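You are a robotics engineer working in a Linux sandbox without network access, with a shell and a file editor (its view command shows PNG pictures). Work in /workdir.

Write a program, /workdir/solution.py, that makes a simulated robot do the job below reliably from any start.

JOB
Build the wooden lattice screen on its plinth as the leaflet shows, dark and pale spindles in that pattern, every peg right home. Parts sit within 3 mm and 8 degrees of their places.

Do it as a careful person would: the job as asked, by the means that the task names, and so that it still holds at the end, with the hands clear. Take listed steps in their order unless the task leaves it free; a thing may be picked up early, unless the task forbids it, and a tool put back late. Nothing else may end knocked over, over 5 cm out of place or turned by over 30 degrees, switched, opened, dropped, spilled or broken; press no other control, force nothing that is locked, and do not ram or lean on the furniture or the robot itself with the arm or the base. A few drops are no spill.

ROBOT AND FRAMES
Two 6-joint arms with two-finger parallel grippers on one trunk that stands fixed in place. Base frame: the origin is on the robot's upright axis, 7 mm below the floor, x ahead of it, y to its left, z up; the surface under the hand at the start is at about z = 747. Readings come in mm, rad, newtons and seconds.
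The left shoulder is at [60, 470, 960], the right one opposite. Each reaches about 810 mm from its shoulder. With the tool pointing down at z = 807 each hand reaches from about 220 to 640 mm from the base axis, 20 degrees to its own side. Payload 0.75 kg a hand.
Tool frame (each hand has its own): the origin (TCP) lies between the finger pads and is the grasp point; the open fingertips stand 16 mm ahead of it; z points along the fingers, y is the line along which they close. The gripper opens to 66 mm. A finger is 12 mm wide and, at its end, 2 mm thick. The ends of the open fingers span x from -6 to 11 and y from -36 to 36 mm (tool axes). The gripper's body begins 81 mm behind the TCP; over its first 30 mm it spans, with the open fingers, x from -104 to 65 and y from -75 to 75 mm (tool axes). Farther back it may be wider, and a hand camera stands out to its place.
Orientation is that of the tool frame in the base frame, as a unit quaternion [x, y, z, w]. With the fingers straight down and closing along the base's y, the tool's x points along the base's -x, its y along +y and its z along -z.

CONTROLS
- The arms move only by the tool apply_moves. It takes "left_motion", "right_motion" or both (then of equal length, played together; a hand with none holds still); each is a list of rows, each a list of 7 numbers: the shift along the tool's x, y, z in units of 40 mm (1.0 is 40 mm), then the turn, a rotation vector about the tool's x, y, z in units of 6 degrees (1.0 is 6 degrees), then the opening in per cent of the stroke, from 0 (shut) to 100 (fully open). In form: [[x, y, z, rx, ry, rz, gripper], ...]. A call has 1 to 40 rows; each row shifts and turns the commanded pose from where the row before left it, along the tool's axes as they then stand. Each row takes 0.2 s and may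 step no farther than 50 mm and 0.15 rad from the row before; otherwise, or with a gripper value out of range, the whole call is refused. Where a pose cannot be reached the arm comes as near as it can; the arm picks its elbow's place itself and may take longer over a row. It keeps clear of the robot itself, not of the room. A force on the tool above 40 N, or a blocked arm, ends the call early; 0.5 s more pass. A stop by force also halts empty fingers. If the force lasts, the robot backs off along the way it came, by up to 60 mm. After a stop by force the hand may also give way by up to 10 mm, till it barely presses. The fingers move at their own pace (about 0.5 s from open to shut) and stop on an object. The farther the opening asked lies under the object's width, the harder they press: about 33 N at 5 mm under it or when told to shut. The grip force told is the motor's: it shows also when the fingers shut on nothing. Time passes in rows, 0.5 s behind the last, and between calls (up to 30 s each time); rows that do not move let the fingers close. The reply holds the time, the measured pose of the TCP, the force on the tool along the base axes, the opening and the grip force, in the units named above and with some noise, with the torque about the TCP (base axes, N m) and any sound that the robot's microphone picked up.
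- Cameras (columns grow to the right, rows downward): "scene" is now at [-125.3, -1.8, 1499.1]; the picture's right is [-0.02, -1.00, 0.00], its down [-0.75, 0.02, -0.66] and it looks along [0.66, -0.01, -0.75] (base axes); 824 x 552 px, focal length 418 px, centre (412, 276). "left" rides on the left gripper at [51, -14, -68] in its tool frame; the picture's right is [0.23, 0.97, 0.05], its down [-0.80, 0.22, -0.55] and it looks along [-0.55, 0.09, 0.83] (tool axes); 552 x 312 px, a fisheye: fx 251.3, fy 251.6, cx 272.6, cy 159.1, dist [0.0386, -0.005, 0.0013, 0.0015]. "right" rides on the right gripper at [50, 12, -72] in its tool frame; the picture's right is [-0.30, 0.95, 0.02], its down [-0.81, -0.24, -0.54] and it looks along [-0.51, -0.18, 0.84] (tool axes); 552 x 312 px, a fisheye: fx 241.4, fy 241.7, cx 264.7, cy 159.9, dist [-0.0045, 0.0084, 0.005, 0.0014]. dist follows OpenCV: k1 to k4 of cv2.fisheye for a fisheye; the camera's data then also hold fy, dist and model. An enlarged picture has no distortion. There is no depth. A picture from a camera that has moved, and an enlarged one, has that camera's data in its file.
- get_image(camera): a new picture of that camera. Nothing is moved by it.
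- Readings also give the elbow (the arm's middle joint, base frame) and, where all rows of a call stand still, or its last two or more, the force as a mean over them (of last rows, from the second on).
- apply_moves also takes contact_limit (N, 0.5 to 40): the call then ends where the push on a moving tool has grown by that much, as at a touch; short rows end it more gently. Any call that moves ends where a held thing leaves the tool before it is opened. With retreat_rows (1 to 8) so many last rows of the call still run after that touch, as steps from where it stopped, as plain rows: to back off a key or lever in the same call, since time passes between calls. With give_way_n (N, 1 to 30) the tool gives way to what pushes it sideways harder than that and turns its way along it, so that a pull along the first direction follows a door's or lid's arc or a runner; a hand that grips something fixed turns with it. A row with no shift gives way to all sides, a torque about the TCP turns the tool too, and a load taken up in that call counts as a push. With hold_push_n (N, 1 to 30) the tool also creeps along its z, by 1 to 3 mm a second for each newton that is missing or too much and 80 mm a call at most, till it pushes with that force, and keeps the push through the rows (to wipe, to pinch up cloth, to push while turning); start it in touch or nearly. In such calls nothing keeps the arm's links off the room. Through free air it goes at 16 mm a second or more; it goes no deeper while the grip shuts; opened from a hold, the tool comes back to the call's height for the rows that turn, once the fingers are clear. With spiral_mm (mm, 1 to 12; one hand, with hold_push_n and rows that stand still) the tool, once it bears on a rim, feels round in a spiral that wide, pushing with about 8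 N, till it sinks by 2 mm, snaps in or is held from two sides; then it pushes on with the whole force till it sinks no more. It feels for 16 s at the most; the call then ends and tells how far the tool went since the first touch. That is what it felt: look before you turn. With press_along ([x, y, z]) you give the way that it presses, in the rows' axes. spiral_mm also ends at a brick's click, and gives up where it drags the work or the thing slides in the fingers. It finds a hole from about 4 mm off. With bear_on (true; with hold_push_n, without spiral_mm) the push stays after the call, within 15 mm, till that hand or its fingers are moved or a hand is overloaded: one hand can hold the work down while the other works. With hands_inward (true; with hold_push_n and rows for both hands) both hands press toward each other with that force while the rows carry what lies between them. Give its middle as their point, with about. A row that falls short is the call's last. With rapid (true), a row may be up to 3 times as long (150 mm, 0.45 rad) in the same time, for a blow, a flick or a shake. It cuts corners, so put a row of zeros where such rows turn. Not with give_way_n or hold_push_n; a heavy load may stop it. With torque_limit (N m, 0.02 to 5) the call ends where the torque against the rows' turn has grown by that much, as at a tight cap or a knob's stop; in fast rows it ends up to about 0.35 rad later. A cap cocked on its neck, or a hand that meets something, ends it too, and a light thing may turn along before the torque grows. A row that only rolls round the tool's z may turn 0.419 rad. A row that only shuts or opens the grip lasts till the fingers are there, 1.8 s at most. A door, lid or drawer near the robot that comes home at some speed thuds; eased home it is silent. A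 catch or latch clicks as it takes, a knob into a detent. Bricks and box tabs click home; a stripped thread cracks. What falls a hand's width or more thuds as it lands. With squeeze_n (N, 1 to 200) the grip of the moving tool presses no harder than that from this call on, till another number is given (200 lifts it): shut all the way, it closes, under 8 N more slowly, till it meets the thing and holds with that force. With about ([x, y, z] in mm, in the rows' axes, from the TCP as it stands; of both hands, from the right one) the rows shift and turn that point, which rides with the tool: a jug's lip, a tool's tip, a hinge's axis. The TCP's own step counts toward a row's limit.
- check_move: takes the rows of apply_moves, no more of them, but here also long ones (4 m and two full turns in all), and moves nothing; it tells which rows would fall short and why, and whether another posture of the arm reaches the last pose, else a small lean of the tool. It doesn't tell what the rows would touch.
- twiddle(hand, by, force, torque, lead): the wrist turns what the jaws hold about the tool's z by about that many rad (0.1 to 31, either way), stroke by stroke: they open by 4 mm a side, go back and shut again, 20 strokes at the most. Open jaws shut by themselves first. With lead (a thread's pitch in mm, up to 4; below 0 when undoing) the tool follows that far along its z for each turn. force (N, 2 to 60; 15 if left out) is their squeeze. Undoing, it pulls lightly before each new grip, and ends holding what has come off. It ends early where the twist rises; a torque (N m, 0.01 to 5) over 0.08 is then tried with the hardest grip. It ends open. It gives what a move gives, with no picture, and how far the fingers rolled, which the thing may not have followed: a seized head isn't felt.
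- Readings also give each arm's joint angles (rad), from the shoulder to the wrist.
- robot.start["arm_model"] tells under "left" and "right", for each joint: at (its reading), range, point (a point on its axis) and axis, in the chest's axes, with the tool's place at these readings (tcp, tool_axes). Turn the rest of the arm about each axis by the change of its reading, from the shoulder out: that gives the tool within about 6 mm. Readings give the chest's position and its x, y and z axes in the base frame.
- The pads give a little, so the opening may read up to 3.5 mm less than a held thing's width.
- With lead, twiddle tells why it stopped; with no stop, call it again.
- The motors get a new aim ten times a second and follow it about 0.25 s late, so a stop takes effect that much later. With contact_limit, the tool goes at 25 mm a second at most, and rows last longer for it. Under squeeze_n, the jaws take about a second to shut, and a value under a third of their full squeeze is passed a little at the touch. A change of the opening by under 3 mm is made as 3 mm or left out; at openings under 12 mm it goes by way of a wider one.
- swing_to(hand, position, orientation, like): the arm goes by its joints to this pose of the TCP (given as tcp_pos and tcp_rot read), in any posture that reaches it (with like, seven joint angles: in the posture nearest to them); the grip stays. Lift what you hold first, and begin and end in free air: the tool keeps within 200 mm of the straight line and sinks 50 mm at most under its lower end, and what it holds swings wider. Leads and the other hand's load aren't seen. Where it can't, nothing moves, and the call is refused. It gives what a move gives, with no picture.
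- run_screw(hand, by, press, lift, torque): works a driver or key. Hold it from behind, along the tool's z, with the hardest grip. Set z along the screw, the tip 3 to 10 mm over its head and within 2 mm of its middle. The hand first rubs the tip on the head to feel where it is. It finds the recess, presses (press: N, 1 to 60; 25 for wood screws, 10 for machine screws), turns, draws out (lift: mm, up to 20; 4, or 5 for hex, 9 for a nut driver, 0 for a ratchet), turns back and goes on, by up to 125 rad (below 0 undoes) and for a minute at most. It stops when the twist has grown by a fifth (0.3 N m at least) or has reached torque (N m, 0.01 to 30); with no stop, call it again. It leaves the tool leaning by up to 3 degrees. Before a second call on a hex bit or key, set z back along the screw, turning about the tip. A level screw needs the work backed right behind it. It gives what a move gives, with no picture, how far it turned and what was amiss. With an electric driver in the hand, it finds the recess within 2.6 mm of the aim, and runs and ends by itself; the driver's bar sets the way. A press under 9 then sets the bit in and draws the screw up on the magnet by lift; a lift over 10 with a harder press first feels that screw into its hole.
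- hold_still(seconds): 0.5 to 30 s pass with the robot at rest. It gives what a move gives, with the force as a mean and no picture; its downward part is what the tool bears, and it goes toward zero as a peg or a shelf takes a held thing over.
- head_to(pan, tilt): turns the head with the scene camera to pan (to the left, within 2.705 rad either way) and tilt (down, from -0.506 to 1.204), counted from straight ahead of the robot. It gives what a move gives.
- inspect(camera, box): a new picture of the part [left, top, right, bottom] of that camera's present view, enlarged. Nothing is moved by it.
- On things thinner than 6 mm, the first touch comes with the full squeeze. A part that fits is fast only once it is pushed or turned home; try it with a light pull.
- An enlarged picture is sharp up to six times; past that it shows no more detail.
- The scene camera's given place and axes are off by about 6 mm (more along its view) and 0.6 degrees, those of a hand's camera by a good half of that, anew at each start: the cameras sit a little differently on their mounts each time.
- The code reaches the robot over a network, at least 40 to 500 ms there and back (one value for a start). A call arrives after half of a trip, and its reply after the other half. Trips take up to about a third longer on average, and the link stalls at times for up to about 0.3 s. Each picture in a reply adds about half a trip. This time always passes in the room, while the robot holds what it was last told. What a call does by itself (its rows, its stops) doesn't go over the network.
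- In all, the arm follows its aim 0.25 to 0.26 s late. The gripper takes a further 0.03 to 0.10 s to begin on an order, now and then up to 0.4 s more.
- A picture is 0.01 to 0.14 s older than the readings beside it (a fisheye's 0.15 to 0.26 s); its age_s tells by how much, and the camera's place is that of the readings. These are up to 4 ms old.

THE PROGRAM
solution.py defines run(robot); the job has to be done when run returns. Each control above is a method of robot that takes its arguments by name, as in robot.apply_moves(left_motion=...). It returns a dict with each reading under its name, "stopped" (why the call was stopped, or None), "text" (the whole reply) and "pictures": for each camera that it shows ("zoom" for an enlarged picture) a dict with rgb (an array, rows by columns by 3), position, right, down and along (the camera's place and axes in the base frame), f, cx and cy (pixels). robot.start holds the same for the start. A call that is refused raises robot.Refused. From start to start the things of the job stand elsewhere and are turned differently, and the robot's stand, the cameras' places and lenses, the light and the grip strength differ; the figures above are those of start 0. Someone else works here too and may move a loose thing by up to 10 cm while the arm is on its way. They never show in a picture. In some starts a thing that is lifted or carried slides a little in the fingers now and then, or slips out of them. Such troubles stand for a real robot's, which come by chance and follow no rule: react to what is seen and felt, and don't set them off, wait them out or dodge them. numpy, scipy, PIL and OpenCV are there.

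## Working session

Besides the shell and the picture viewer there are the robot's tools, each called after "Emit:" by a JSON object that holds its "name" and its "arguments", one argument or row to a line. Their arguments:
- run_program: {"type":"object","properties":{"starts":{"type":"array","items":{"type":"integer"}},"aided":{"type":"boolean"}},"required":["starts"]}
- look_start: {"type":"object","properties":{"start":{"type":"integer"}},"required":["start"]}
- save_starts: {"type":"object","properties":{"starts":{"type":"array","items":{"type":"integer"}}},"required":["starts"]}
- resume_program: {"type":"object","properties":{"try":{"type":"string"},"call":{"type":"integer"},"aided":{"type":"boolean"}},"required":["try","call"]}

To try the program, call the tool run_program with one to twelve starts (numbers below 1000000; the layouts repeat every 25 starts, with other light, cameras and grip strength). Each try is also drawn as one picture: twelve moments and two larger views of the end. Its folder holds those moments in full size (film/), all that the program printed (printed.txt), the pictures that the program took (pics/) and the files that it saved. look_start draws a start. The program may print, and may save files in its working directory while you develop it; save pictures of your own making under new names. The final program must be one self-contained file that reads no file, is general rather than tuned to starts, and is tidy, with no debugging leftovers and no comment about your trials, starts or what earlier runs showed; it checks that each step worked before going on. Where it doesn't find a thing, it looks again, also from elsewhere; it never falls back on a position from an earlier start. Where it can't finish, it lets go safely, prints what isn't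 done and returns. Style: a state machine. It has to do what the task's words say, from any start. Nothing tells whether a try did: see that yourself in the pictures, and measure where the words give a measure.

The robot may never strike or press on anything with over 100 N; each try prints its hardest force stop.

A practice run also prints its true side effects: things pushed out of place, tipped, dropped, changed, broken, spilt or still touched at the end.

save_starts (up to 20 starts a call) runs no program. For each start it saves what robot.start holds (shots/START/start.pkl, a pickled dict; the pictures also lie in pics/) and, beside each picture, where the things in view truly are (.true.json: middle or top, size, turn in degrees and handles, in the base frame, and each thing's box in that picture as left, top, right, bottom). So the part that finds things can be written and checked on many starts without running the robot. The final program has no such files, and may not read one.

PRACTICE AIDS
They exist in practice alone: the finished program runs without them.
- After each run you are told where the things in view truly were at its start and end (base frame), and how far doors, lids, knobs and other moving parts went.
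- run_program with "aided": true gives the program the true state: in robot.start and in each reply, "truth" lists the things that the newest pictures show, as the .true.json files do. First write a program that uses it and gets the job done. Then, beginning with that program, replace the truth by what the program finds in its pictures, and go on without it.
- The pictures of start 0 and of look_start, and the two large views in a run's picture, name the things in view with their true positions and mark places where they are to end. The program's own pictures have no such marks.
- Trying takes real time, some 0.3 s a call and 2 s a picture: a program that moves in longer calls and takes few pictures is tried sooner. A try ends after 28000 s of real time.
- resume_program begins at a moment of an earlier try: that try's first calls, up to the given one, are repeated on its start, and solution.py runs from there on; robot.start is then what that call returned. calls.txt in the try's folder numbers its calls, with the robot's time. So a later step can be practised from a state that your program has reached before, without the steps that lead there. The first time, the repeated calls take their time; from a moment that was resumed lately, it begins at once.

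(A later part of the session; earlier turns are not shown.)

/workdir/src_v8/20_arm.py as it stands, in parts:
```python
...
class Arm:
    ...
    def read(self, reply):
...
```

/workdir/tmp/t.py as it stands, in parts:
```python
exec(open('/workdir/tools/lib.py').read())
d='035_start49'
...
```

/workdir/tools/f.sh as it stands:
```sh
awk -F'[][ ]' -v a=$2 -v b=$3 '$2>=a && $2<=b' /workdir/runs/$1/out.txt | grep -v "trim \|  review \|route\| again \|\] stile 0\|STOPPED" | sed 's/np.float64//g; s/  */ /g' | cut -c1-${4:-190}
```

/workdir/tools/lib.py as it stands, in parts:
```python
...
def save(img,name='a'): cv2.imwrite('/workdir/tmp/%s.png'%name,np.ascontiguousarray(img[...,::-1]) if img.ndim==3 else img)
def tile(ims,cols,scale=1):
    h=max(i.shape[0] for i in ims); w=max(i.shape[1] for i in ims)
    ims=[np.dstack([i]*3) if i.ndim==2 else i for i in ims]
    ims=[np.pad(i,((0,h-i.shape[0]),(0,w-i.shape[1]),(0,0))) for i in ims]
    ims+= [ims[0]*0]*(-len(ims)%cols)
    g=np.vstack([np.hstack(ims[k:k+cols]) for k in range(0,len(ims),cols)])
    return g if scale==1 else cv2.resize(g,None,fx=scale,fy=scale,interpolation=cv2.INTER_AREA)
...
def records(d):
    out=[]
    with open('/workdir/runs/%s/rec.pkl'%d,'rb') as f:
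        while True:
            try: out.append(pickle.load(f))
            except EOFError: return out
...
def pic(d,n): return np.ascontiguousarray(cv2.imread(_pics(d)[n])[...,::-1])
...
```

View /workdir/tmp/a.png

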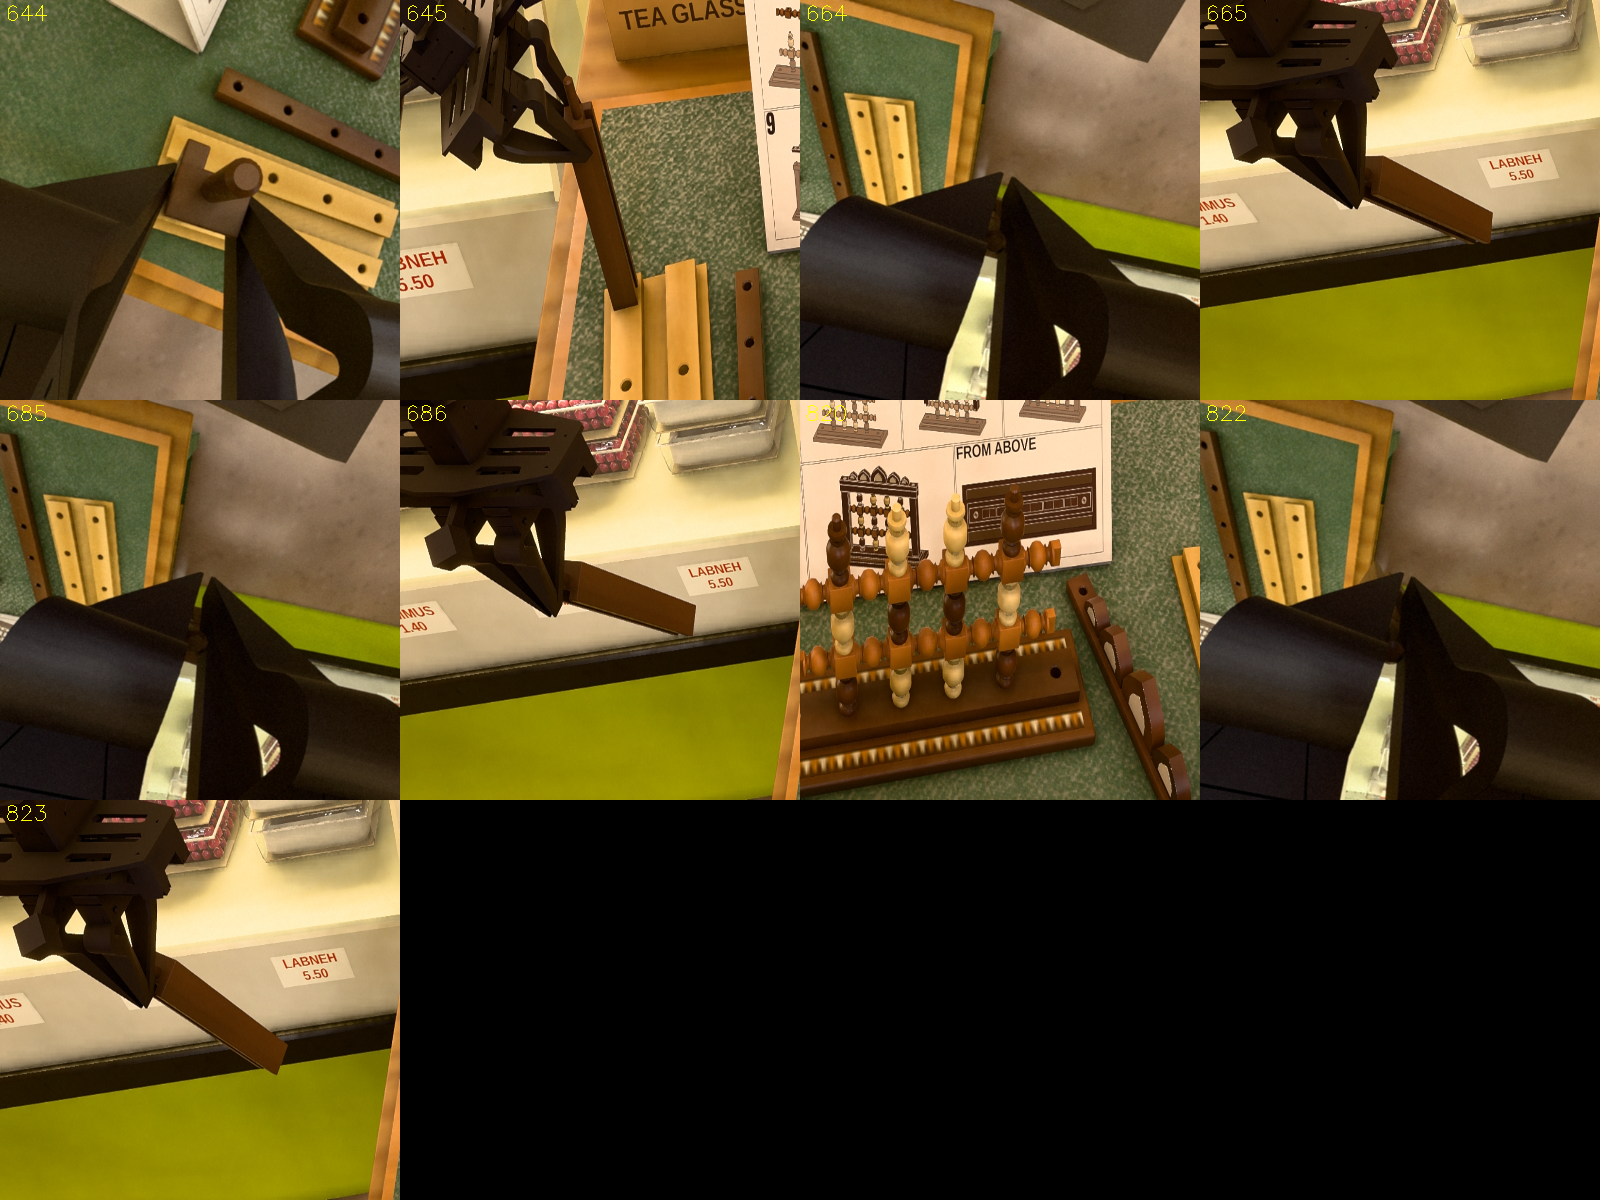

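```bash
cd /workdir && sh tools/f.sh 035_start67 375 500 210
```

```text
[375 518s] check [(175, 0.81), (88, 0.74)] [ 0.56 -0.48 -0.23 0.59 -0.61 -0.23]
[375 518s] JOB 8 dark spindle left cost 0.4 ((0, 0, 0), 33, 0, 0, 0) from [450.36 9.91 770.54] to [566.83 136.11 842.54] [ 0.8 0.8 1.4 0.49 0.44 -0.77] [ 0.56 0.66 1.4 0.15 0.52 -0.25]
[381 525s] refit [(175, 0.8), (121, 0.7)] [-0.32 0.04 0.34 -0.09 -0.04 0. ] err [-0.4 0.36 -0.67]
[384 529s] at part [-0.07 0.06 0.22 0.21 0. 0.12]
[385 530s] shut 18.7 19.992394202629793
[391 536s] gauge [(1102, 0.72), (456, 0.7), (181, 0.8)] shift [-0.23 -0.1 -0.06] err [ 0.32 -0.03 0.07 0.05 0.01 -0. ] part [ 0.95 0.31 0.05 0.23 0.99 -0.15]
[392 538s] brought [ 0. 0. 15.65] now [ 0.27 0.71 14.85 0.44 0.67 14.85] out [ 0.84 -0.55]
[395 539s] gauge [(1080, 0.71), (434, 0.7), (184, 0.77)] shift [ 0.02 0. -0.02] err [0.37 0.04 0.33 0.06 0.03 0.02] part [ 0.57 -0.77 0.58 -0.14 0.27 0.02]
[398 542s] trimmed [-0.43 -0.36 -0.78 -0.17 0.24 -0.36]
[398 542s] brought [-0.4 0.3 11.65] now [ 0.03 0.67 12.43 -0.2 0.5 12.43] out [ 0.84 -0.55]
[399 544s] brought [-0.64 0.48 3.65] now [-1.54 -0.31 3.75 -1.67 -0.22 3.75] out [ 0.83 -0.55]
[400 545s] TEXT heard: thud
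[400 545s] brought [-0. -0. -0.5] now [-1.11 -0.06 0.19 -1.03 0.18 0.19] out [ 0.83 -0.55]
[403 547s] gauge [(1036, 0.63), (392, 0.74), (167, 0.76)] shift [-0.1 0.04 -0.18] err [ 0.36 0.21 0.04 -0.05 0.08 -0.01] part [-0.39 0.35 0.06 -0.02 0.07 0.04]
[403 547s] inserted [-0.56 0.11 0.06 -0.41 0.38 0.06]
[408 552s] check [(155, 0.71), (119, 0.77)] [ 0.23 0.09 -0.51 0.26 0.11 -0.51]
[408 552s] JOB 9 pale spindle left cost 3.9 ((0, 0, 0), 70, 0, 4, 0) from [482.96 434.14 769.43] to [549.51 183.04 842.54] [-0.1 0.59 1.75 0.46 0.93 1.06] [ 0.53 0.59 2.03 0.01 -0.69 -0.01]
[415 560s] refit [(182, 0.79), (88, 0.74)] [-0.15 -0.2 -0.27 1.36 -0.15 0.02] err [-0.26 0.33 0.88]
[417 564s] at part [ 0.02 -1.09 -0.11 0.13 0.04 0.21]
[418 565s] shut 18.5 19.992394202629793
[426 578s] gauge [(1037, 0.63), (682, 0.63), (97, 0.79), (173, 0.76)] shift [-0.09 -0.04 -0.07] err [ 0.61 1.8 0.42 -0.01 0.16 -0. ] part [ 4.64 -0.02 2.84 -0.11 0.21 0.34]
[427 579s] brought [ 0. 0. 15.65] now [ 1.33 1.17 16.07 1.17 0.87 16.07] out [ 0.86 -0.51]
[430 581s] gauge [(1023, 0.62), (798, 0.65), (93, 0.74), (174, 0.66)] shift [ 0.11 0.04 -0.07] err [ 0.6 1.9 0.33 -0.1 0.15 0.04] part [ 0.99 0.08 0.15 -0.06 0.79 -0.01]
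[431 582s] trimmed [-0.12 -0.45 0.51 -0.24 -0.16 0.07]
[431 582s] brought [-0.43 0.25 11.65] now [-0.16 0.46 11.14 -0.32 0.7 11.14] out [ 0.86 -0.51]
[432 584s] brought [-0.69 0.4 3.65] now [-0.68 0.32 7.08 -0.27 0.24 7.08] out [ 0.86 -0.51]
[433 586s] pressed [-3.28 0.12 1.19 -3.71 0.41 1.19]
[434 587s] brought [-0. -0. -0.5] now [-0.66 0.52 0.16 -0.33 0.3 0.16] out [ 0.86 -0.51]
[437 588s] gauge [(1010, 0.61), (907, 0.69), (95, 0.78), (139, 0.75)] shift [-0.55 0.05 0.27] err [ 0.85 2. 0.45 -0.08 0.22 0.14] part [ 0.63 -0.43 -0.92 0.29 -1.19 0.26]
[437 588s] inserted [-1.41 0.88 0.1 -0.07 0.22 0.12]
[442 593s] check [(175, 0.73), (72, 0.73)] [ 0.33 0.65 -0.24 0.61 0.58 -0.24]
[446 601s] sway 0.62 [-1.37 -0.03 1.6 -0.62 0.24 0.96]
[446 601s] SETBACK review parts have left their places
[456 601s] sway 0.62 [-1.79 -0.01 1.42 -1.15 0.23 1.11]
[471 621s] askew pale spindle 0.4 0.92 [ 0.51 -0.39 5.2 11.43 -15.57 1.97]
[471 621s] missing {}
[471 621s] JOB 9 pale spindle right cost 3.9 ((0, 0, 0), 60, 0, 0, 0) from [ 384.36 -222.96 770.6 ] to [600.74 42.24 842.54] [ 0.61 0.58 2.52 -0.09 -1. 0.01] [ 0.83 1.06 0.88 -0.98 0.32 1.11]
[478 637s] refit [(191, 0.73), (114, 0.73)] [ 0.1 -0.03 0.06 -0.18 0.02 0. ] err [-0.58 -0.77 -0.73]
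[480 641s] at part [-0.82 -0.1 1.24 0.12 -0.09 0.11]
[481 642s] shut 18.5 19.992394202629793
[489 657s] gauge [(979, 0.7), (256, 0.75), (166, 0.75)] shift [-0.36 0.09 0.03] err [-1.41 0.33 -1.2 0.02 -0.04 -0. ] part [ 0.61 -0.21 -0.2 0.08 0.01 -0.13]
[490 658s] brought [ 0. 0. 15.65] now [-0.05 -0.01 15.2 -0.06 0.29 15.2 ] out [0.73 0.69]
[493 660s] gauge [(939, 0.71), (320, 0.67), (167, 0.74)] shift [-0.1 -0.02 -0.05] err [-1.38 0.2 -1.49 -0. -0.02 0.02] part [-0.16 0.19 -0.16 -0.08 -0.05 0.16]
[496 663s] trimmed [-0.65 0.02 -0.58 -0.26 0.41 0.08]
[496 663s] brought [-0.42 -0.28 11.65] now [ 0.23 -0.3 12.23 -0.17 -0.55 12.23] out [0.73 0.69]
[497 665s] brought [-0.67 -0.44 3.65] now [-0.27 -0.45 3.54 -0.36 -0.47 3.54] out [0.73 0.69]
[498 666s] brought [-0. -0. -0.5] now [ 0.73 -0.47 1.87 0.41 -0.54 1.87] out [0.73 0.69]
```

```bash
cd /workdir && sh tools/f.sh 035_start70 800 930 170 | grep -v "stage\|settled\|sway"
```

```text
[805 1309s] held [(0.66)] [ 0.18 0.59 -13.24 4.45 -0.63 0.26]
[806 1312s] trimmed [-0.05 -0.06 1.16 -0.27 -0.09 -0.07]
[806 1312s] brought [0. 0. 5.] now [ 0.05 0.06 3.84 -0.17 0.11 4.65] out [ 0.33 -0.94]
[807 1314s] brought [-0. -0. -1.] now [-0.54 0.33 -0.27 -0.49 0.32 -0.23] out [ 0.5 -0.87]
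[812 1319s] check [(129, 0.65), (126, 0.74)] [-0.69 0.08 -0.14 -0.37 0.01 0.18]
[812 1319s] JOB 16 stile right cost 7.8 ((0, 0, 105), 70, 270, 0.0, 0) from [311.05 -94.64 766.79] to [ 482.81 -456. 855.93] VIA [ 1.04 0.89 1.16 -0.1 1.42 -0.28] [ 0.42 
[818 1329s] refit [(85, 0.91), (112, 0.76)] [-0.54 0.17 0.91 -0.46 -0.34 -0.52] err [1.61 1.14 1.69]
[820 1334s] at part [ 0.83 0.5 -0.5 0.07 -0.05 0.28]
[821 1335s] shut 22.1 22.90813421024062
[824 1336s] refit [(68, 0.64), (91, 0.74)] [-0.61 0.32 0.89 -0.44 -0.03 0.34] err [0.54 0.48 2.45]
[833 1359s] gauge [(21, 0.91), (76, 0.76)] shift [-0.29 0.25 -0.17] err [0. 0. 0. 0. 0. 0.] part [-1.9 0.56 1.13 1.55 -1.84 0.16]
[834 1362s] brought [ 0. 0. 18.45] now [ 0.4 -0.72 18.16 0.2 0.35 18.15] out [1. 0.03]
[837 1363s] gauge [(13, 0.88), (73, 0.78)] shift [ 0.21 0.08 -0.11] err [0. 0. 0. 0. 0. 0.] part [-0.1 -0.05 0.59 0.16 0.22 0.14]
[838 1366s] trimmed [ 0.4 0.19 -0.28 0.01 -0.21 0. ]
[838 1366s] brought [-0.46 0.2 14.45] now [-0.85 0.01 14.74 -0.16 0.05 14.74] out [1. 0.03]
[839 1368s] brought [-0.73 0.32 6.45] now [ 0.78 -1.24 11.31 -0.37 1.69 11.27] out [1. 0.03]
[840 1369s] pressed [ 0.89 -1.41 11.28 -0.34 2.72 11.21]
[841 1371s] pressed [ 0.91 -1.34 11.22 -0.27 3.48 11.13]
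[844 1373s] gauge [(13, 0.89), (71, 0.79)] shift [ 0.05 0.08 -0.07] err [0. 0. 0. 0. 0. 0.] part [-0.19 0.1 0.51 0.19 0.42 0.05]
[844 1373s] inserted [ 0.64 -1.24 11.19 0.74 2.98 11.13]
[845 1375s] AGAIN 1
[848 1377s] gauge [(15, 0.88), (72, 0.82)] shift [ 0.09 -0.03 -0.01] err [0. 0. 0. 0. 0. 0.] part [-1.24 0.19 -0.47 0.17 0.62 0.08]
[849 1379s] brought [ 0. 0. 18.45] now [-0.92 0.46 18.39 -0.49 -0.16 18.39] out [1. 0.03]
[852 1381s] gauge [(16, 0.88), (72, 0.82)] shift [ 0.01 -0.03 -0.02] err [0. 0. 0. 0. 0. 0.] part [ 0.05 -0.28 -0.11 0.03 0.19 -0.01]
[855 1385s] trimmed [-0.03 0.14 0.23 -0.15 -0.02 0.13]
[855 1385s] brought [-0.46 0.19 14.45] now [-0.44 0.05 14.22 -0.36 -0.44 14.23] out [1. 0.03]
[856 1387s] brought [-0.73 0.32 6.45] now [ 2.23 -0.98 12.56 0.18 2.48 12.5 ] out [1. 0.03]
[857 1389s] pressed [ 2.59 -0.83 12.6 0.33 3.17 12.52]
[858 1391s] pressed [ 2.47 -0.89 12.72 0.29 3.55 12.63]
[861 1393s] gauge [(12, 0.89), (72, 0.76)] shift [-0.01 0.13 -0.03] err [0. 0. 0. 0. 0. 0.] part [ 0.31 -0.14 0.43 0. 0.79 -0.02]
[861 1393s] inserted [ 1.33 -0.63 12.23 1.52 2.65 12.19]
[862 1395s] AGAIN 2
[865 1397s] gauge [(13, 0.87), (72, 0.77)] shift [ 0.12 -0. 0.02] err [0. 0. 0. 0. 0. 0.] part [-0.33 -0.02 -0.49 0.07 0.18 -0.05]
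[866 1399s] brought [ 0. 0. 18.45] now [-0.55 0.18 19.42 0.11 0.54 19.42] out [1. 0.03]
[869 1401s] gauge [(12, 0.89), (74, 0.76)] shift [-0.02 -0. 0.01] err [0. 0. 0. 0. 0. 0.] part [ 0.04 -0.27 -0. -0.01 0.16 0.01]
[871 1404s] trimmed [-0.21 0.35 -0.83 0.02 0.12 0.17]
[871 1404s] brought [-0.46 0.2 14.45] now [-0.24 -0.15 15.28 -0.64 -0.1 15.28] out [1. 0.03]
[872 1406s] brought [-0.73 0.32 6.45] now [ 1.53 -2.37 12.22 -0.44 1.6 12.15] out [1. 0.03]
[873 1408s] pressed [ 1.82 -2.34 12.25 -0.08 2.07 12.17]
[874 1410s] pressed [ 2.01 -1.98 12.12 0.3 3.81 12. ]
[877 1412s] gauge [(13, 0.89), (74, 0.74)] shift [ 0.06 0.16 -0.01] err [0. 0. 0. 0. 0. 0.] part [-0.15 0.03 0.05 0.04 0.6 0.05]
[877 1412s] inserted [ 1.06 -1.57 12.2 1.07 3.2 12.12]
[878 1414s] AGAIN 3
[881 1416s] gauge [(15, 0.87), (72, 0.77)] shift [ 0.07 -0.04 0.02] err [0. 0. 0. 0. 0. 0.] part [ 0.02 0.34 -0.01 0.02 0.49 0.03]
[882 1418s] brought [ 0. 0. 18.45] now [-0.18 0.86 19.09 -0.13 0.21 19.09] out [1. 0.04]
[885 1420s] gauge [(16, 0.88), (73, 0.74)] shift [ 0.03 -0.02 0.01] err [0. 0. 0. 0. 0. 0.] part [ 0.05 -0.48 -0.15 0.04 0.22 -0.06]
[887 1423s] trimmed [-0.11 0.01 0.48 -0.13 0.13 0.15]
[887 1423s] brought [-0.46 0.2 14.45] now [-0.35 0.19 13.97 -0.79 -0.23 13.97] out [1. 0.03]
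[888 1425s] brought [-0.73 0.32 6.45] now [ 1.87 -1.24 12.29 -0.71 1.03 12.24] out [1. 0.03]
[889 1427s] pressed [ 2.5 -1.02 12.22 0.32 2.08 12.16]
[890 1428s] pressed [ 2.63 -1.02 12.05 0.84 2.93 11.99]
[893 1430s] gauge [(12, 0.88), (71, 0.77)] shift [0.04 0.19 0. ] err [0. 0. 0. 0. 0. 0.] part [ 0.21 0.14 0.34 -0.1 0.56 0.05]
[893 1430s] inserted [ 2. -0.58 11.71 1.77 2.26 11.68]
[894 1433s] AGAIN 4
[897 1435s] gauge [(12, 0.9), (73, 0.78)] shift [0.12 0. 0.01] err [0. 0. 0. 0. 0. 0.] part [-0.03 -0.42 -0.27 -0.01 0.55 0.04]
[898 1436s] brought [ 0. 0. 18.45] now [ 0.5 0.52 19.55 -0.68 0.91 19.54] out [1. 0.04]
[901 1438s] gauge [(13, 0.89), (72, 0.77)] shift [ 0.03 -0.03 -0.01] err [0. 0. 0. 0. 0. 0.] part [ 0.11 -0.28 0.05 0.06 0.38 0.06]
[905 1444s] trimmed [-0.26 0.32 -0.03 0.25 0.1 -0.02]
[905 1444s] brought [-0.46 0.2 14.45] now [-0.2 -0.12 14.48 -0.55 0.72 14.48] out [1. 0.03]
[906 1446s] brought [-0.73 0.32 6.45] now [ 1.67 -0.69 12.44 -0.45 1.04 12.41] out [1. 0.03]
[907 1448s] pressed [ 1.85 -0.57 12.45 0.15 1.83 12.41]
[908 1450s] pressed [ 1.65 -0.3 12.44 0.7 2.9 12.4 ]
[911 1452s] gauge [(12, 0.9), (72, 0.79)] shift [-0.02 0.11 0.01] err [0. 0. 0. 0. 0. 0.] part [-0.06 0.03 0.2 -0.04 0.74 -0.02]
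[911 1452s] inserted [ 0.62 0.17 12.39 1.85 2.23 12.37]
[912 1454s] AGAIN 5
[915 1456s] gauge [(12, 0.91), (74, 0.77)] shift [0.17 0.12 0.01] err [0. 0. 0. 0. 0. 0.] part [ 0.02 -0.33 -0.22 -0.02 0.55 0. ]
[916 1457s] brought [ 0. 0. 18.45] now [ 0.29 1.27 19.39 0.7 0.57 19.39] out [1. 0.04]
[919 1459s] gauge [(12, 0.89), (74, 0.79)] shift [ 0.01 -0. 0. ] err [0. 0. 0. 0. 0. 0.] part [-0.05 0.04 -0.13 0.03 0.13 -0.03]
[921 1463s] trimmed [ 0.15 -0.25 1.2 -0.24 -0.01 0.19]
[921 1463s] brought [-0.46 0.2 14.45] now [-0.61 0.44 13.25 -0.56 -0.35 13.25] out [1. 0.04]
[922 1464s] brought [-0.73 0.32 6.45] now [ 1.66 -0.83 12.76 -1.07 2.02 12.71] out [1. 0.03]
[923 1466s] pressed [ 1.85 -0.67 12.68 -0.83 2.41 12.62]
[924 1468s] pressed [ 1.84 -0.58 13.08 -0.79 2.71 13.02]
[927 1470s] gauge [(10, 0.91), (72, 0.78)] shift [-0.06 0.2 0.01] err [0. 0. 0. 0. 0. 0.] part [ 0.14 0.36 0.26 -0.08 0.76 -0.06]
[927 1470s] inserted [ 0.96 0.04 12.82 0.62 2.26 12.8 ]
[928 1472s] AGAIN 6
[928 1472s] SETBACK try_again the stile does not go home
```

```bash
cd /workdir && cat > tools/v.py <<'E'
# v.py run lo hi [size] [cols]: the pictures between two calls
import sys
exec(open('/workdir/tools/lib.py').read())
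d=sys.argv[1]; lo,hi=int(sys.argv[2]),int(sys.argv[3]); s=int(sys.argv[4]) if len(sys.argv)>4 else 400
ims=[]
for n,name,kw,r in records(d):
    if isinstance(r,dict) and lo<=n<=hi and name=='inspect':
        p=pic(d,n); ims.append(cv2.putText(cv2.resize(p,(s,int(s*p.shape[0]/p.shape[1]))),str(n),(5,20),0,.7,(255,255,0)))
save(tile(ims,int(sys.argv[5]) if len(sys.argv)>5 else 4))
E
python3 tools/v.py 035_start67 393 403 600 2; sh tools/f.sh 035_start67 310 375 150 | grep -v "gauge\|trimmed\|refit\|shut\|at part"
```

```text
[313 437s] held [(0.73)] [-0.16 0.08 0.72 0.19 -0.05 0.02]
[314 439s] brought [0. 0. 5.] now [-0.99 0.39 5.21 -0.8 0.46 5.21] out [0.63 0.78]
[315 440s] brought [-0. -0. -1.] now [-0.85 0.15 0.21 -0.77 0.19 0.21] out [0.63 0.78]
[320 445s] check [(161, 0.77), (65, 0.74)] [-0.63 0.5 -0.13 -0.72 0.32 -0.13]
[320 445s] JOB 7 dark spindle left cost 0.7 ((0, 0, 0), 40, 0, 0, 0) from [449.11 10.86 770.64] to [583.99 88.92 842.54] [ 0.74 0.8 1.46 0.96 0.46 -1.
[337 470s] brought [ 0. 0. 15.65] now [-0.47 -0.99 16. -0.52 -0.74 16. ] out [ 0.81 -0.59]
[342 474s] brought [-0.39 0.31 11.65] now [ 0.19 0.41 10.86 0.38 0.49 10.86] out [ 0.81 -0.59]
[343 475s] brought [-0.63 0.5 3.65] now [-0.87 1.78 1.45 -0.55 1.6 1.45] out [ 0.81 -0.59]
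[344 476s] brought [-0. -0. -0.5] now [ 0.1 0.33 -0.05 0.18 0.17 -0.05] out [ 0.81 -0.59]
[347 477s] inserted [-0.23 0.05 -0.14 0.32 -0.38 -0.15]
[352 483s] check [(157, 0.7), (62, 0.8)] [ 0.68 -0.23 -0.88 0.41 -0.28 -0.88]
[352 483s] JOB 8 dark spindle right cost 3.2 ((0, 0, 0), 33, 0, 0, 0) from [ 534.72 -195.14 778.47] to [449.78 10.45 770.77] VIA [ 0.68 0.7 1.57 -0.79
[368 509s] held [(0.7)] [ 0.52 0.69 0.9 0.52 -0.15 -0.16]
[369 511s] brought [0. 0. 5.] now [-0.1 -0.69 4.83 0.16 -0.63 4.83] out [0.63 0.78]
[370 512s] brought [-0. -0. -1.] now [ 0.55 -0.08 0.03 0.54 -0.03 0.03] out [0.63 0.78]
[375 518s] check [(175, 0.81), (88, 0.74)] [ 0.56 -0.48 -0.23 0.59 -0.61 -0.23]
[375 518s] JOB 8 dark spindle left cost 0.4 ((0, 0, 0), 33, 0, 0, 0) from [450.36 9.91 770.54] to [566.83 136.11 842.54] [ 0.8 0.8 1.4 0.49 0.44 -0.77
```

View /workdir/tmp/a.png

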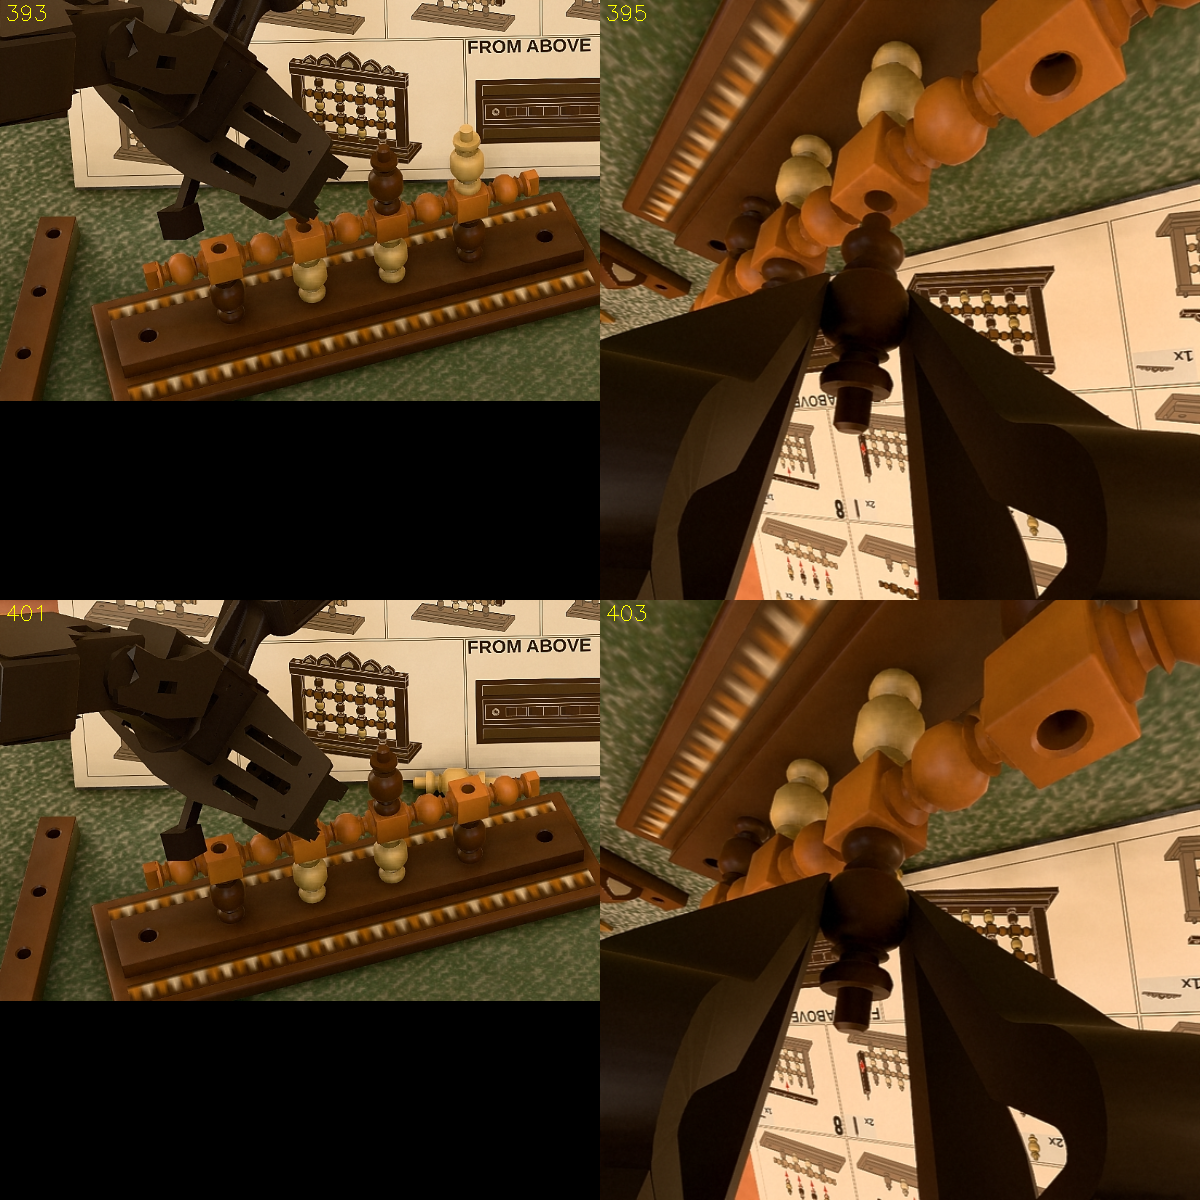

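```bash
cd /workdir
cat src/50_fitting.py; python3 tools/v.py 035_start70 831 844 500 4
```

```text
# ---------------------------------------------------------------- fitting a shape to pictures

BINS = 8


class Edges:
    """The edges in a picture."""

    def __init__(self, rgb):
        red, green, blue = cv2.split(np.log(rgb.astype(np.float32) + 14))
        tones = cv2.merge([0.5 * (red + green), 2.2 * (red - green), green - blue])
        self.tones = blur(tones, 0.8)
        gx, gy = (cv2.Sobel(cv2.pyrDown(tones), -1, k, 1 - k) / 8 for k in (1, 0))
        xx, xy, yy = (sum(cv2.split(product)) for product in (gx * gx, gx * gy, gy * gy))
        angles = np.arange(BINS, dtype=np.float32) * np.pi / BINS
        across = [np.sqrt(c * c * xx + 2 * c * s * xy + s * s * yy + 1e-6)
                  for c, s in zip(np.cos(angles), np.sin(angles))]
        clear = [np.maximum(across[k] - 1.5 * across[k - BINS // 2], 0) for k in range(BINS)]
        floor = 0.02 + blur(np.sqrt(xx + yy), 4)
        self.clear = [np.uint8(255 * c / (c + floor)) for c in clear]
        self.maps = {}

    def near(self, u, v, normals, radius):
        """How clear an edge with the normal's direction lies within so many pixels of each pixel."""
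        if radius not in self.maps:
            disc = cv2.getStructuringElement(cv2.MORPH_ELLIPSE, (2 * (radius // 4) + 1,) * 2)
            self.maps[radius] = np.array([blur(cv2.dilate(c, disc), radius / 4) for c in self.clear])
        _, rows, columns = self.maps[radius].shape
        bins = np.round(np.arctan2(normals[..., 1], normals[..., 0]) * BINS / np.pi).astype(np.int32) % BINS
        u, v = (np.clip(w * 0.5 + 0.5, 0, n - 1).astype(np.int32) for w, n in ((u, columns), (v, rows)))
        return self.maps[radius].take((bins[..., None] * rows + v) * columns + u)


class Sight:
    """The outline of a shape in one view, and how it moves with the unknowns of a fit."""

    def __init__(self, view, shape, pose_of, solids, x):
        self.view, self.shape, self.x = view, shape, x
        pose = pose_of(x)
        points, tangents = shape.outline(local(pose, view.eye))
        seen = view.inside(view.project(carry(pose, points)), 4)
        seen[seen] = ~hidden(carry(pose, points[seen]), view.eye, np.vstack([solids, view.solids]))
        points, tangents, self.share = points[seen], tangents[seen], seen.mean()
        self.pixels, slope = jacobian(lambda x: view.project(carry(pose_of(x), points)).ravel(), x)
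        self.pixels, self.slope = self.pixels.reshape(-1, 2), slope.reshape(-1, 2, len(x))
        self.along = unit(view.project(carry(pose, points + 0.1 * tangents)) - self.pixels)
        self.normals = self.along[:, ::-1] * [1, -1]
        self.zoom = view.f / np.median(np.r_[norm(carry(pose, points) - view.eye), norm(pose[:3, 3] - view.eye)])

    def scores(self, xs, radius):
        """The summed clearness of the edges under the outline, for many values of the unknowns."""
        some = slice(None, None, len(self.pixels) // 120 + 1)
        steps = np.float32(xs - self.x).T
        u, v = (np.float32(self.pixels[some, k, None]) + np.float32(self.slope[some, k]) @ steps for k in (0, 1))
        return self.view.edges.near(u, v, self.normals[some], radius).sum(0) * some.step / 255

    def find_edges(self, search):
        """The clearest edges across the outline at each of its points: their offsets and their clearness."""
        offsets = np.arange(-search - 2, search + 3)
        grid = self.pixels[:, None] + offsets[:, None] * self.normals[:, None]
        colours = sum(cv2.remap(self.view.edges.tones, np.float32(grid + k * self.along[:, None]), None,
                                cv2.INTER_LINEAR, borderMode=cv2.BORDER_REPLICATE) for k in (-2, 0, 2)) / 3
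        steep = norm(colours[:, 2:] - colours[:, :-2])
        three = np.array([steep[:, :-2], steep[:, 1:-1], steep[:, 2:]])
        floor = 0.015 + 1.5 * np.percentile(steep, 40, axis=1, keepdims=True)
        clear = np.where(three.argmax(0) == 1, three[1] ** 2 / (three[1] ** 2 + floor ** 2), 0)
        clear *= np.sqrt(three[1] / (cv2.dilate(three[1], np.ones((1, 9))) + 1e-6))
        best = np.argsort(-clear, axis=1)[:, :4]
        self.offsets = np.take_along_axis(offsets[2:-2] + np.clip(peak_offset(three), -1, 1), best, 1)
        self.clear = np.take_along_axis(clear, best, 1)
        self.rate = (self.slope * self.normals[..., None]).sum(1)

    def misses(self, x, tolerance):
        """For each point, how far off its likeliest edge is, and how much that counts."""
        miss = self.offsets - (self.rate @ (x - self.x))[:, None]
        weight = self.clear / (1 + (miss / tolerance) ** 2) ** 2
        best = weight.argmax(1)[:, None]
        return np.take_along_axis(miss, best, 1)[:, 0], np.take_along_axis(weight, best, 1)[:, 0]


class Doubt:
    """The ways in which a pose may be off: shifts, turns (degrees) and growth, in and about a frame."""

    def __init__(self, about, spread):
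        self.about, self.back, self.spread = about, inverse(about), spread
        spread = np.r_[spread, 0][:7] * np.array([1, 1, 1, *[np.pi / 180] * 3, 1])
        self.basis = np.diag(spread)[:, spread > 0]
        self.size = self.basis.shape[1]

    def __call__(self, x):
        step = self.basis @ x
        return self.about @ frame(turn(step[3:6]) * (1 + step[6]), step[:3]) @ self.back


def sights_of(subjects, x):
    """The sights worth having of some subjects, each a view, a shape, its pose by the unknowns, and solids."""
    sights = [Sight(*subject, x) for subject in subjects]
    return [sight for sight in sights if len(sight.pixels) >= 10]


def search(subjects, x, free=1.0):
    """Tries many values of the free unknowns at random, and then others ever closer round the best of them."""
    sights, dice = sights_of(subjects, x), np.random.default_rng(0)
    if not sights:
        return x
    moves = free * np.sqrt(np.max([(sight.slope ** 2).sum(1).mean(0) for sight in sights], 0)) + 1e-6
    count = sum(len(sight.pixels) for sight in sights)
    xs = np.vstack([x, x + 1.2 * free * dice.normal(size=(2500, len(x)))])
    for radius in (13, 13, 6, 6, 3, 3)[0 if moves.max() > 20 else 2:]:
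        score = sum(sight.scores(xs, radius) for sight in sights) / count
        best = xs[np.argsort(0.002 * (xs ** 2).sum(1) - score)[:30]]
        jitter = free * np.minimum(0.5 * radius / moves, 0.5)
        xs = np.vstack([best, np.repeat(best, 25, 0) + jitter * dice.normal(size=(750, len(x)))])
    return best[0]


def refine(subjects, x):
    """Draws the outlines onto the edges near them. Returns the unknowns and the sights, each with its weights."""
    for tolerances in ((5, 4, 3, 2), (2, 1.5, 1.5, 1.5)):
        sights = sights_of(subjects, x)
        for sight in sights:
            sight.find_edges(9)
        for tolerance in tolerances:
            normal, pull = np.eye(len(x)), -x
            for sight in sights:
                miss, weight = sight.misses(x, tolerance)
                weighed = sight.rate.T * weight / (1.5 + 0.25 * sight.zoom) ** 2
                normal, pull = normal + weighed @ sight.rate, pull + weighed @ miss
            x = x + np.linalg.solve(normal, pull)
    for sight in sights:
        sight.weights = sight.misses(x, 2.5)[1]
        sight.end = x  # DEV
    return x, sights


def quality_of(sights):
    """The share of some outlines that lies on edges."""
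    return np.concatenate([[0.0], *(sight.weights for sight in sights)]).mean()


class Fit:
    """The pose in which a shape's outline lies best on the edges in some views, and the share of it in sight."""

    def __init__(self, shape, start, spread, views, solids=np.zeros((0, 6, 4)), about=None):
        doubt = Doubt(start if about is None else about, spread)
        subjects = [(view, shape, lambda x: doubt(x) @ start, solids) for view in views
                    if view.inside(view.project(carry(start, shape.skin))).mean() > 0.1]
        x, self.sights = refine(subjects, search(subjects, np.zeros(doubt.size)))
        self.pose = doubt(x) @ start
        self.growth = norm(self.pose[:3, 0])
        self.pose[:3, :3] /= self.growth
        self.quality = quality_of(self.sights)
        self.share = max((sight.share for sight in self.sights), default=0.0)


class Group:
    """Several things as one shape, in the base frame."""

    def __init__(self, things):
        self.things = things
        self.skin = np.vstack([thing.skin for thing in things])

    def outline(self, eye):
        rows = []
        for thing in self.things:
            points, tangents = thing.shape.outline(local(thing.pose, eye))
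            points, tangents = carry(thing.pose, points), tangents @ thing.pose[:3, :3].T
            others = solids_of([other for other in self.things if other is not thing], -0.2)
            rows.append(np.c_[points, tangents][~hidden(points, eye, others)])
        return np.hsplit(np.vstack(rows), 2)


class Gauging:
    """A part by a hand and the things that are to take it, as the scene camera and that hand's camera show them.

    shift is how the seat has moved, and error leads from where the arm reckons a pose to where it is.
    pose is the part's, in the arm's reckoning.
    """

    def __init__(self, scene, close, seat, others, mouth, part, doubt, error):
        shift, drift = Doubt(mouth, (2, 2, 0, 0, 0, 0.7)), Doubt(mouth, (1.5, 1.5, 1.5, 0.2, 0.2, 0.2))
        group, behind, before = Group(seat), solids_of(seat + others, -0.2), solids_of([part] + others, 1.5)
        error = frame(position=(error @ mouth - mouth)[:3, 3])
        subjects = [(scene, group, lambda x: shift(x[:3]), before),
                    (close, group, lambda x: inverse(drift(x[3:9]) @ error) @ shift(x[:3]), before),
                    (scene, part.shape, lambda x: drift(x[3:9]) @ error @ doubt(x[9:]) @ part.pose, behind),
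                    (close, part.shape, lambda x: doubt(x[9:]) @ part.pose, behind)]
        shifts, errors, slips = np.repeat(np.eye(3), [3, 6, doubt.size], 1)
        x = search(subjects[:1], 0 * shifts, shifts)
        starts = [search(subjects[2:], search(subjects[1:2], x, errors), slips),
                  search(subjects[1:3], search(subjects[3:], x, slips), errors), search(subjects[2:], x, slips)]
        ends = [refine(subjects, start) for start in starts]
        x, self.sights = max(ends, key=lambda end: sum(np.sqrt(sight.weights.sum()) for sight in end[1]))
        self.ends = ends  # DEV
        self.shift, self.error, self.pose = shift(x[:3]), drift(x[3:9]) @ error, doubt(x[9:]) @ part.pose
        seen = [sight for sight in self.sights if sight.shape is group]
        self.seat_changed = quality_of(seen) < 0.48 and sum(len(sight.weights) for sight in seen) > 80
        self.quality = quality_of([sight for sight in self.sights if sight.shape is not group])
        log("  gauge", [(len(s.weights), round(float(s.weights.mean()), 2)) for s in self.sights], "shift", x[:3] * [2, 2, .7], "err", x[3:9] * np.repeat([1.5, .2], 3) + np.r_[error[:3, 3], 0, 0, 0], "part", deg6((doubt.basis @ x[9:])[:6]))
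        note_sights(self.sights)  # DEV
```

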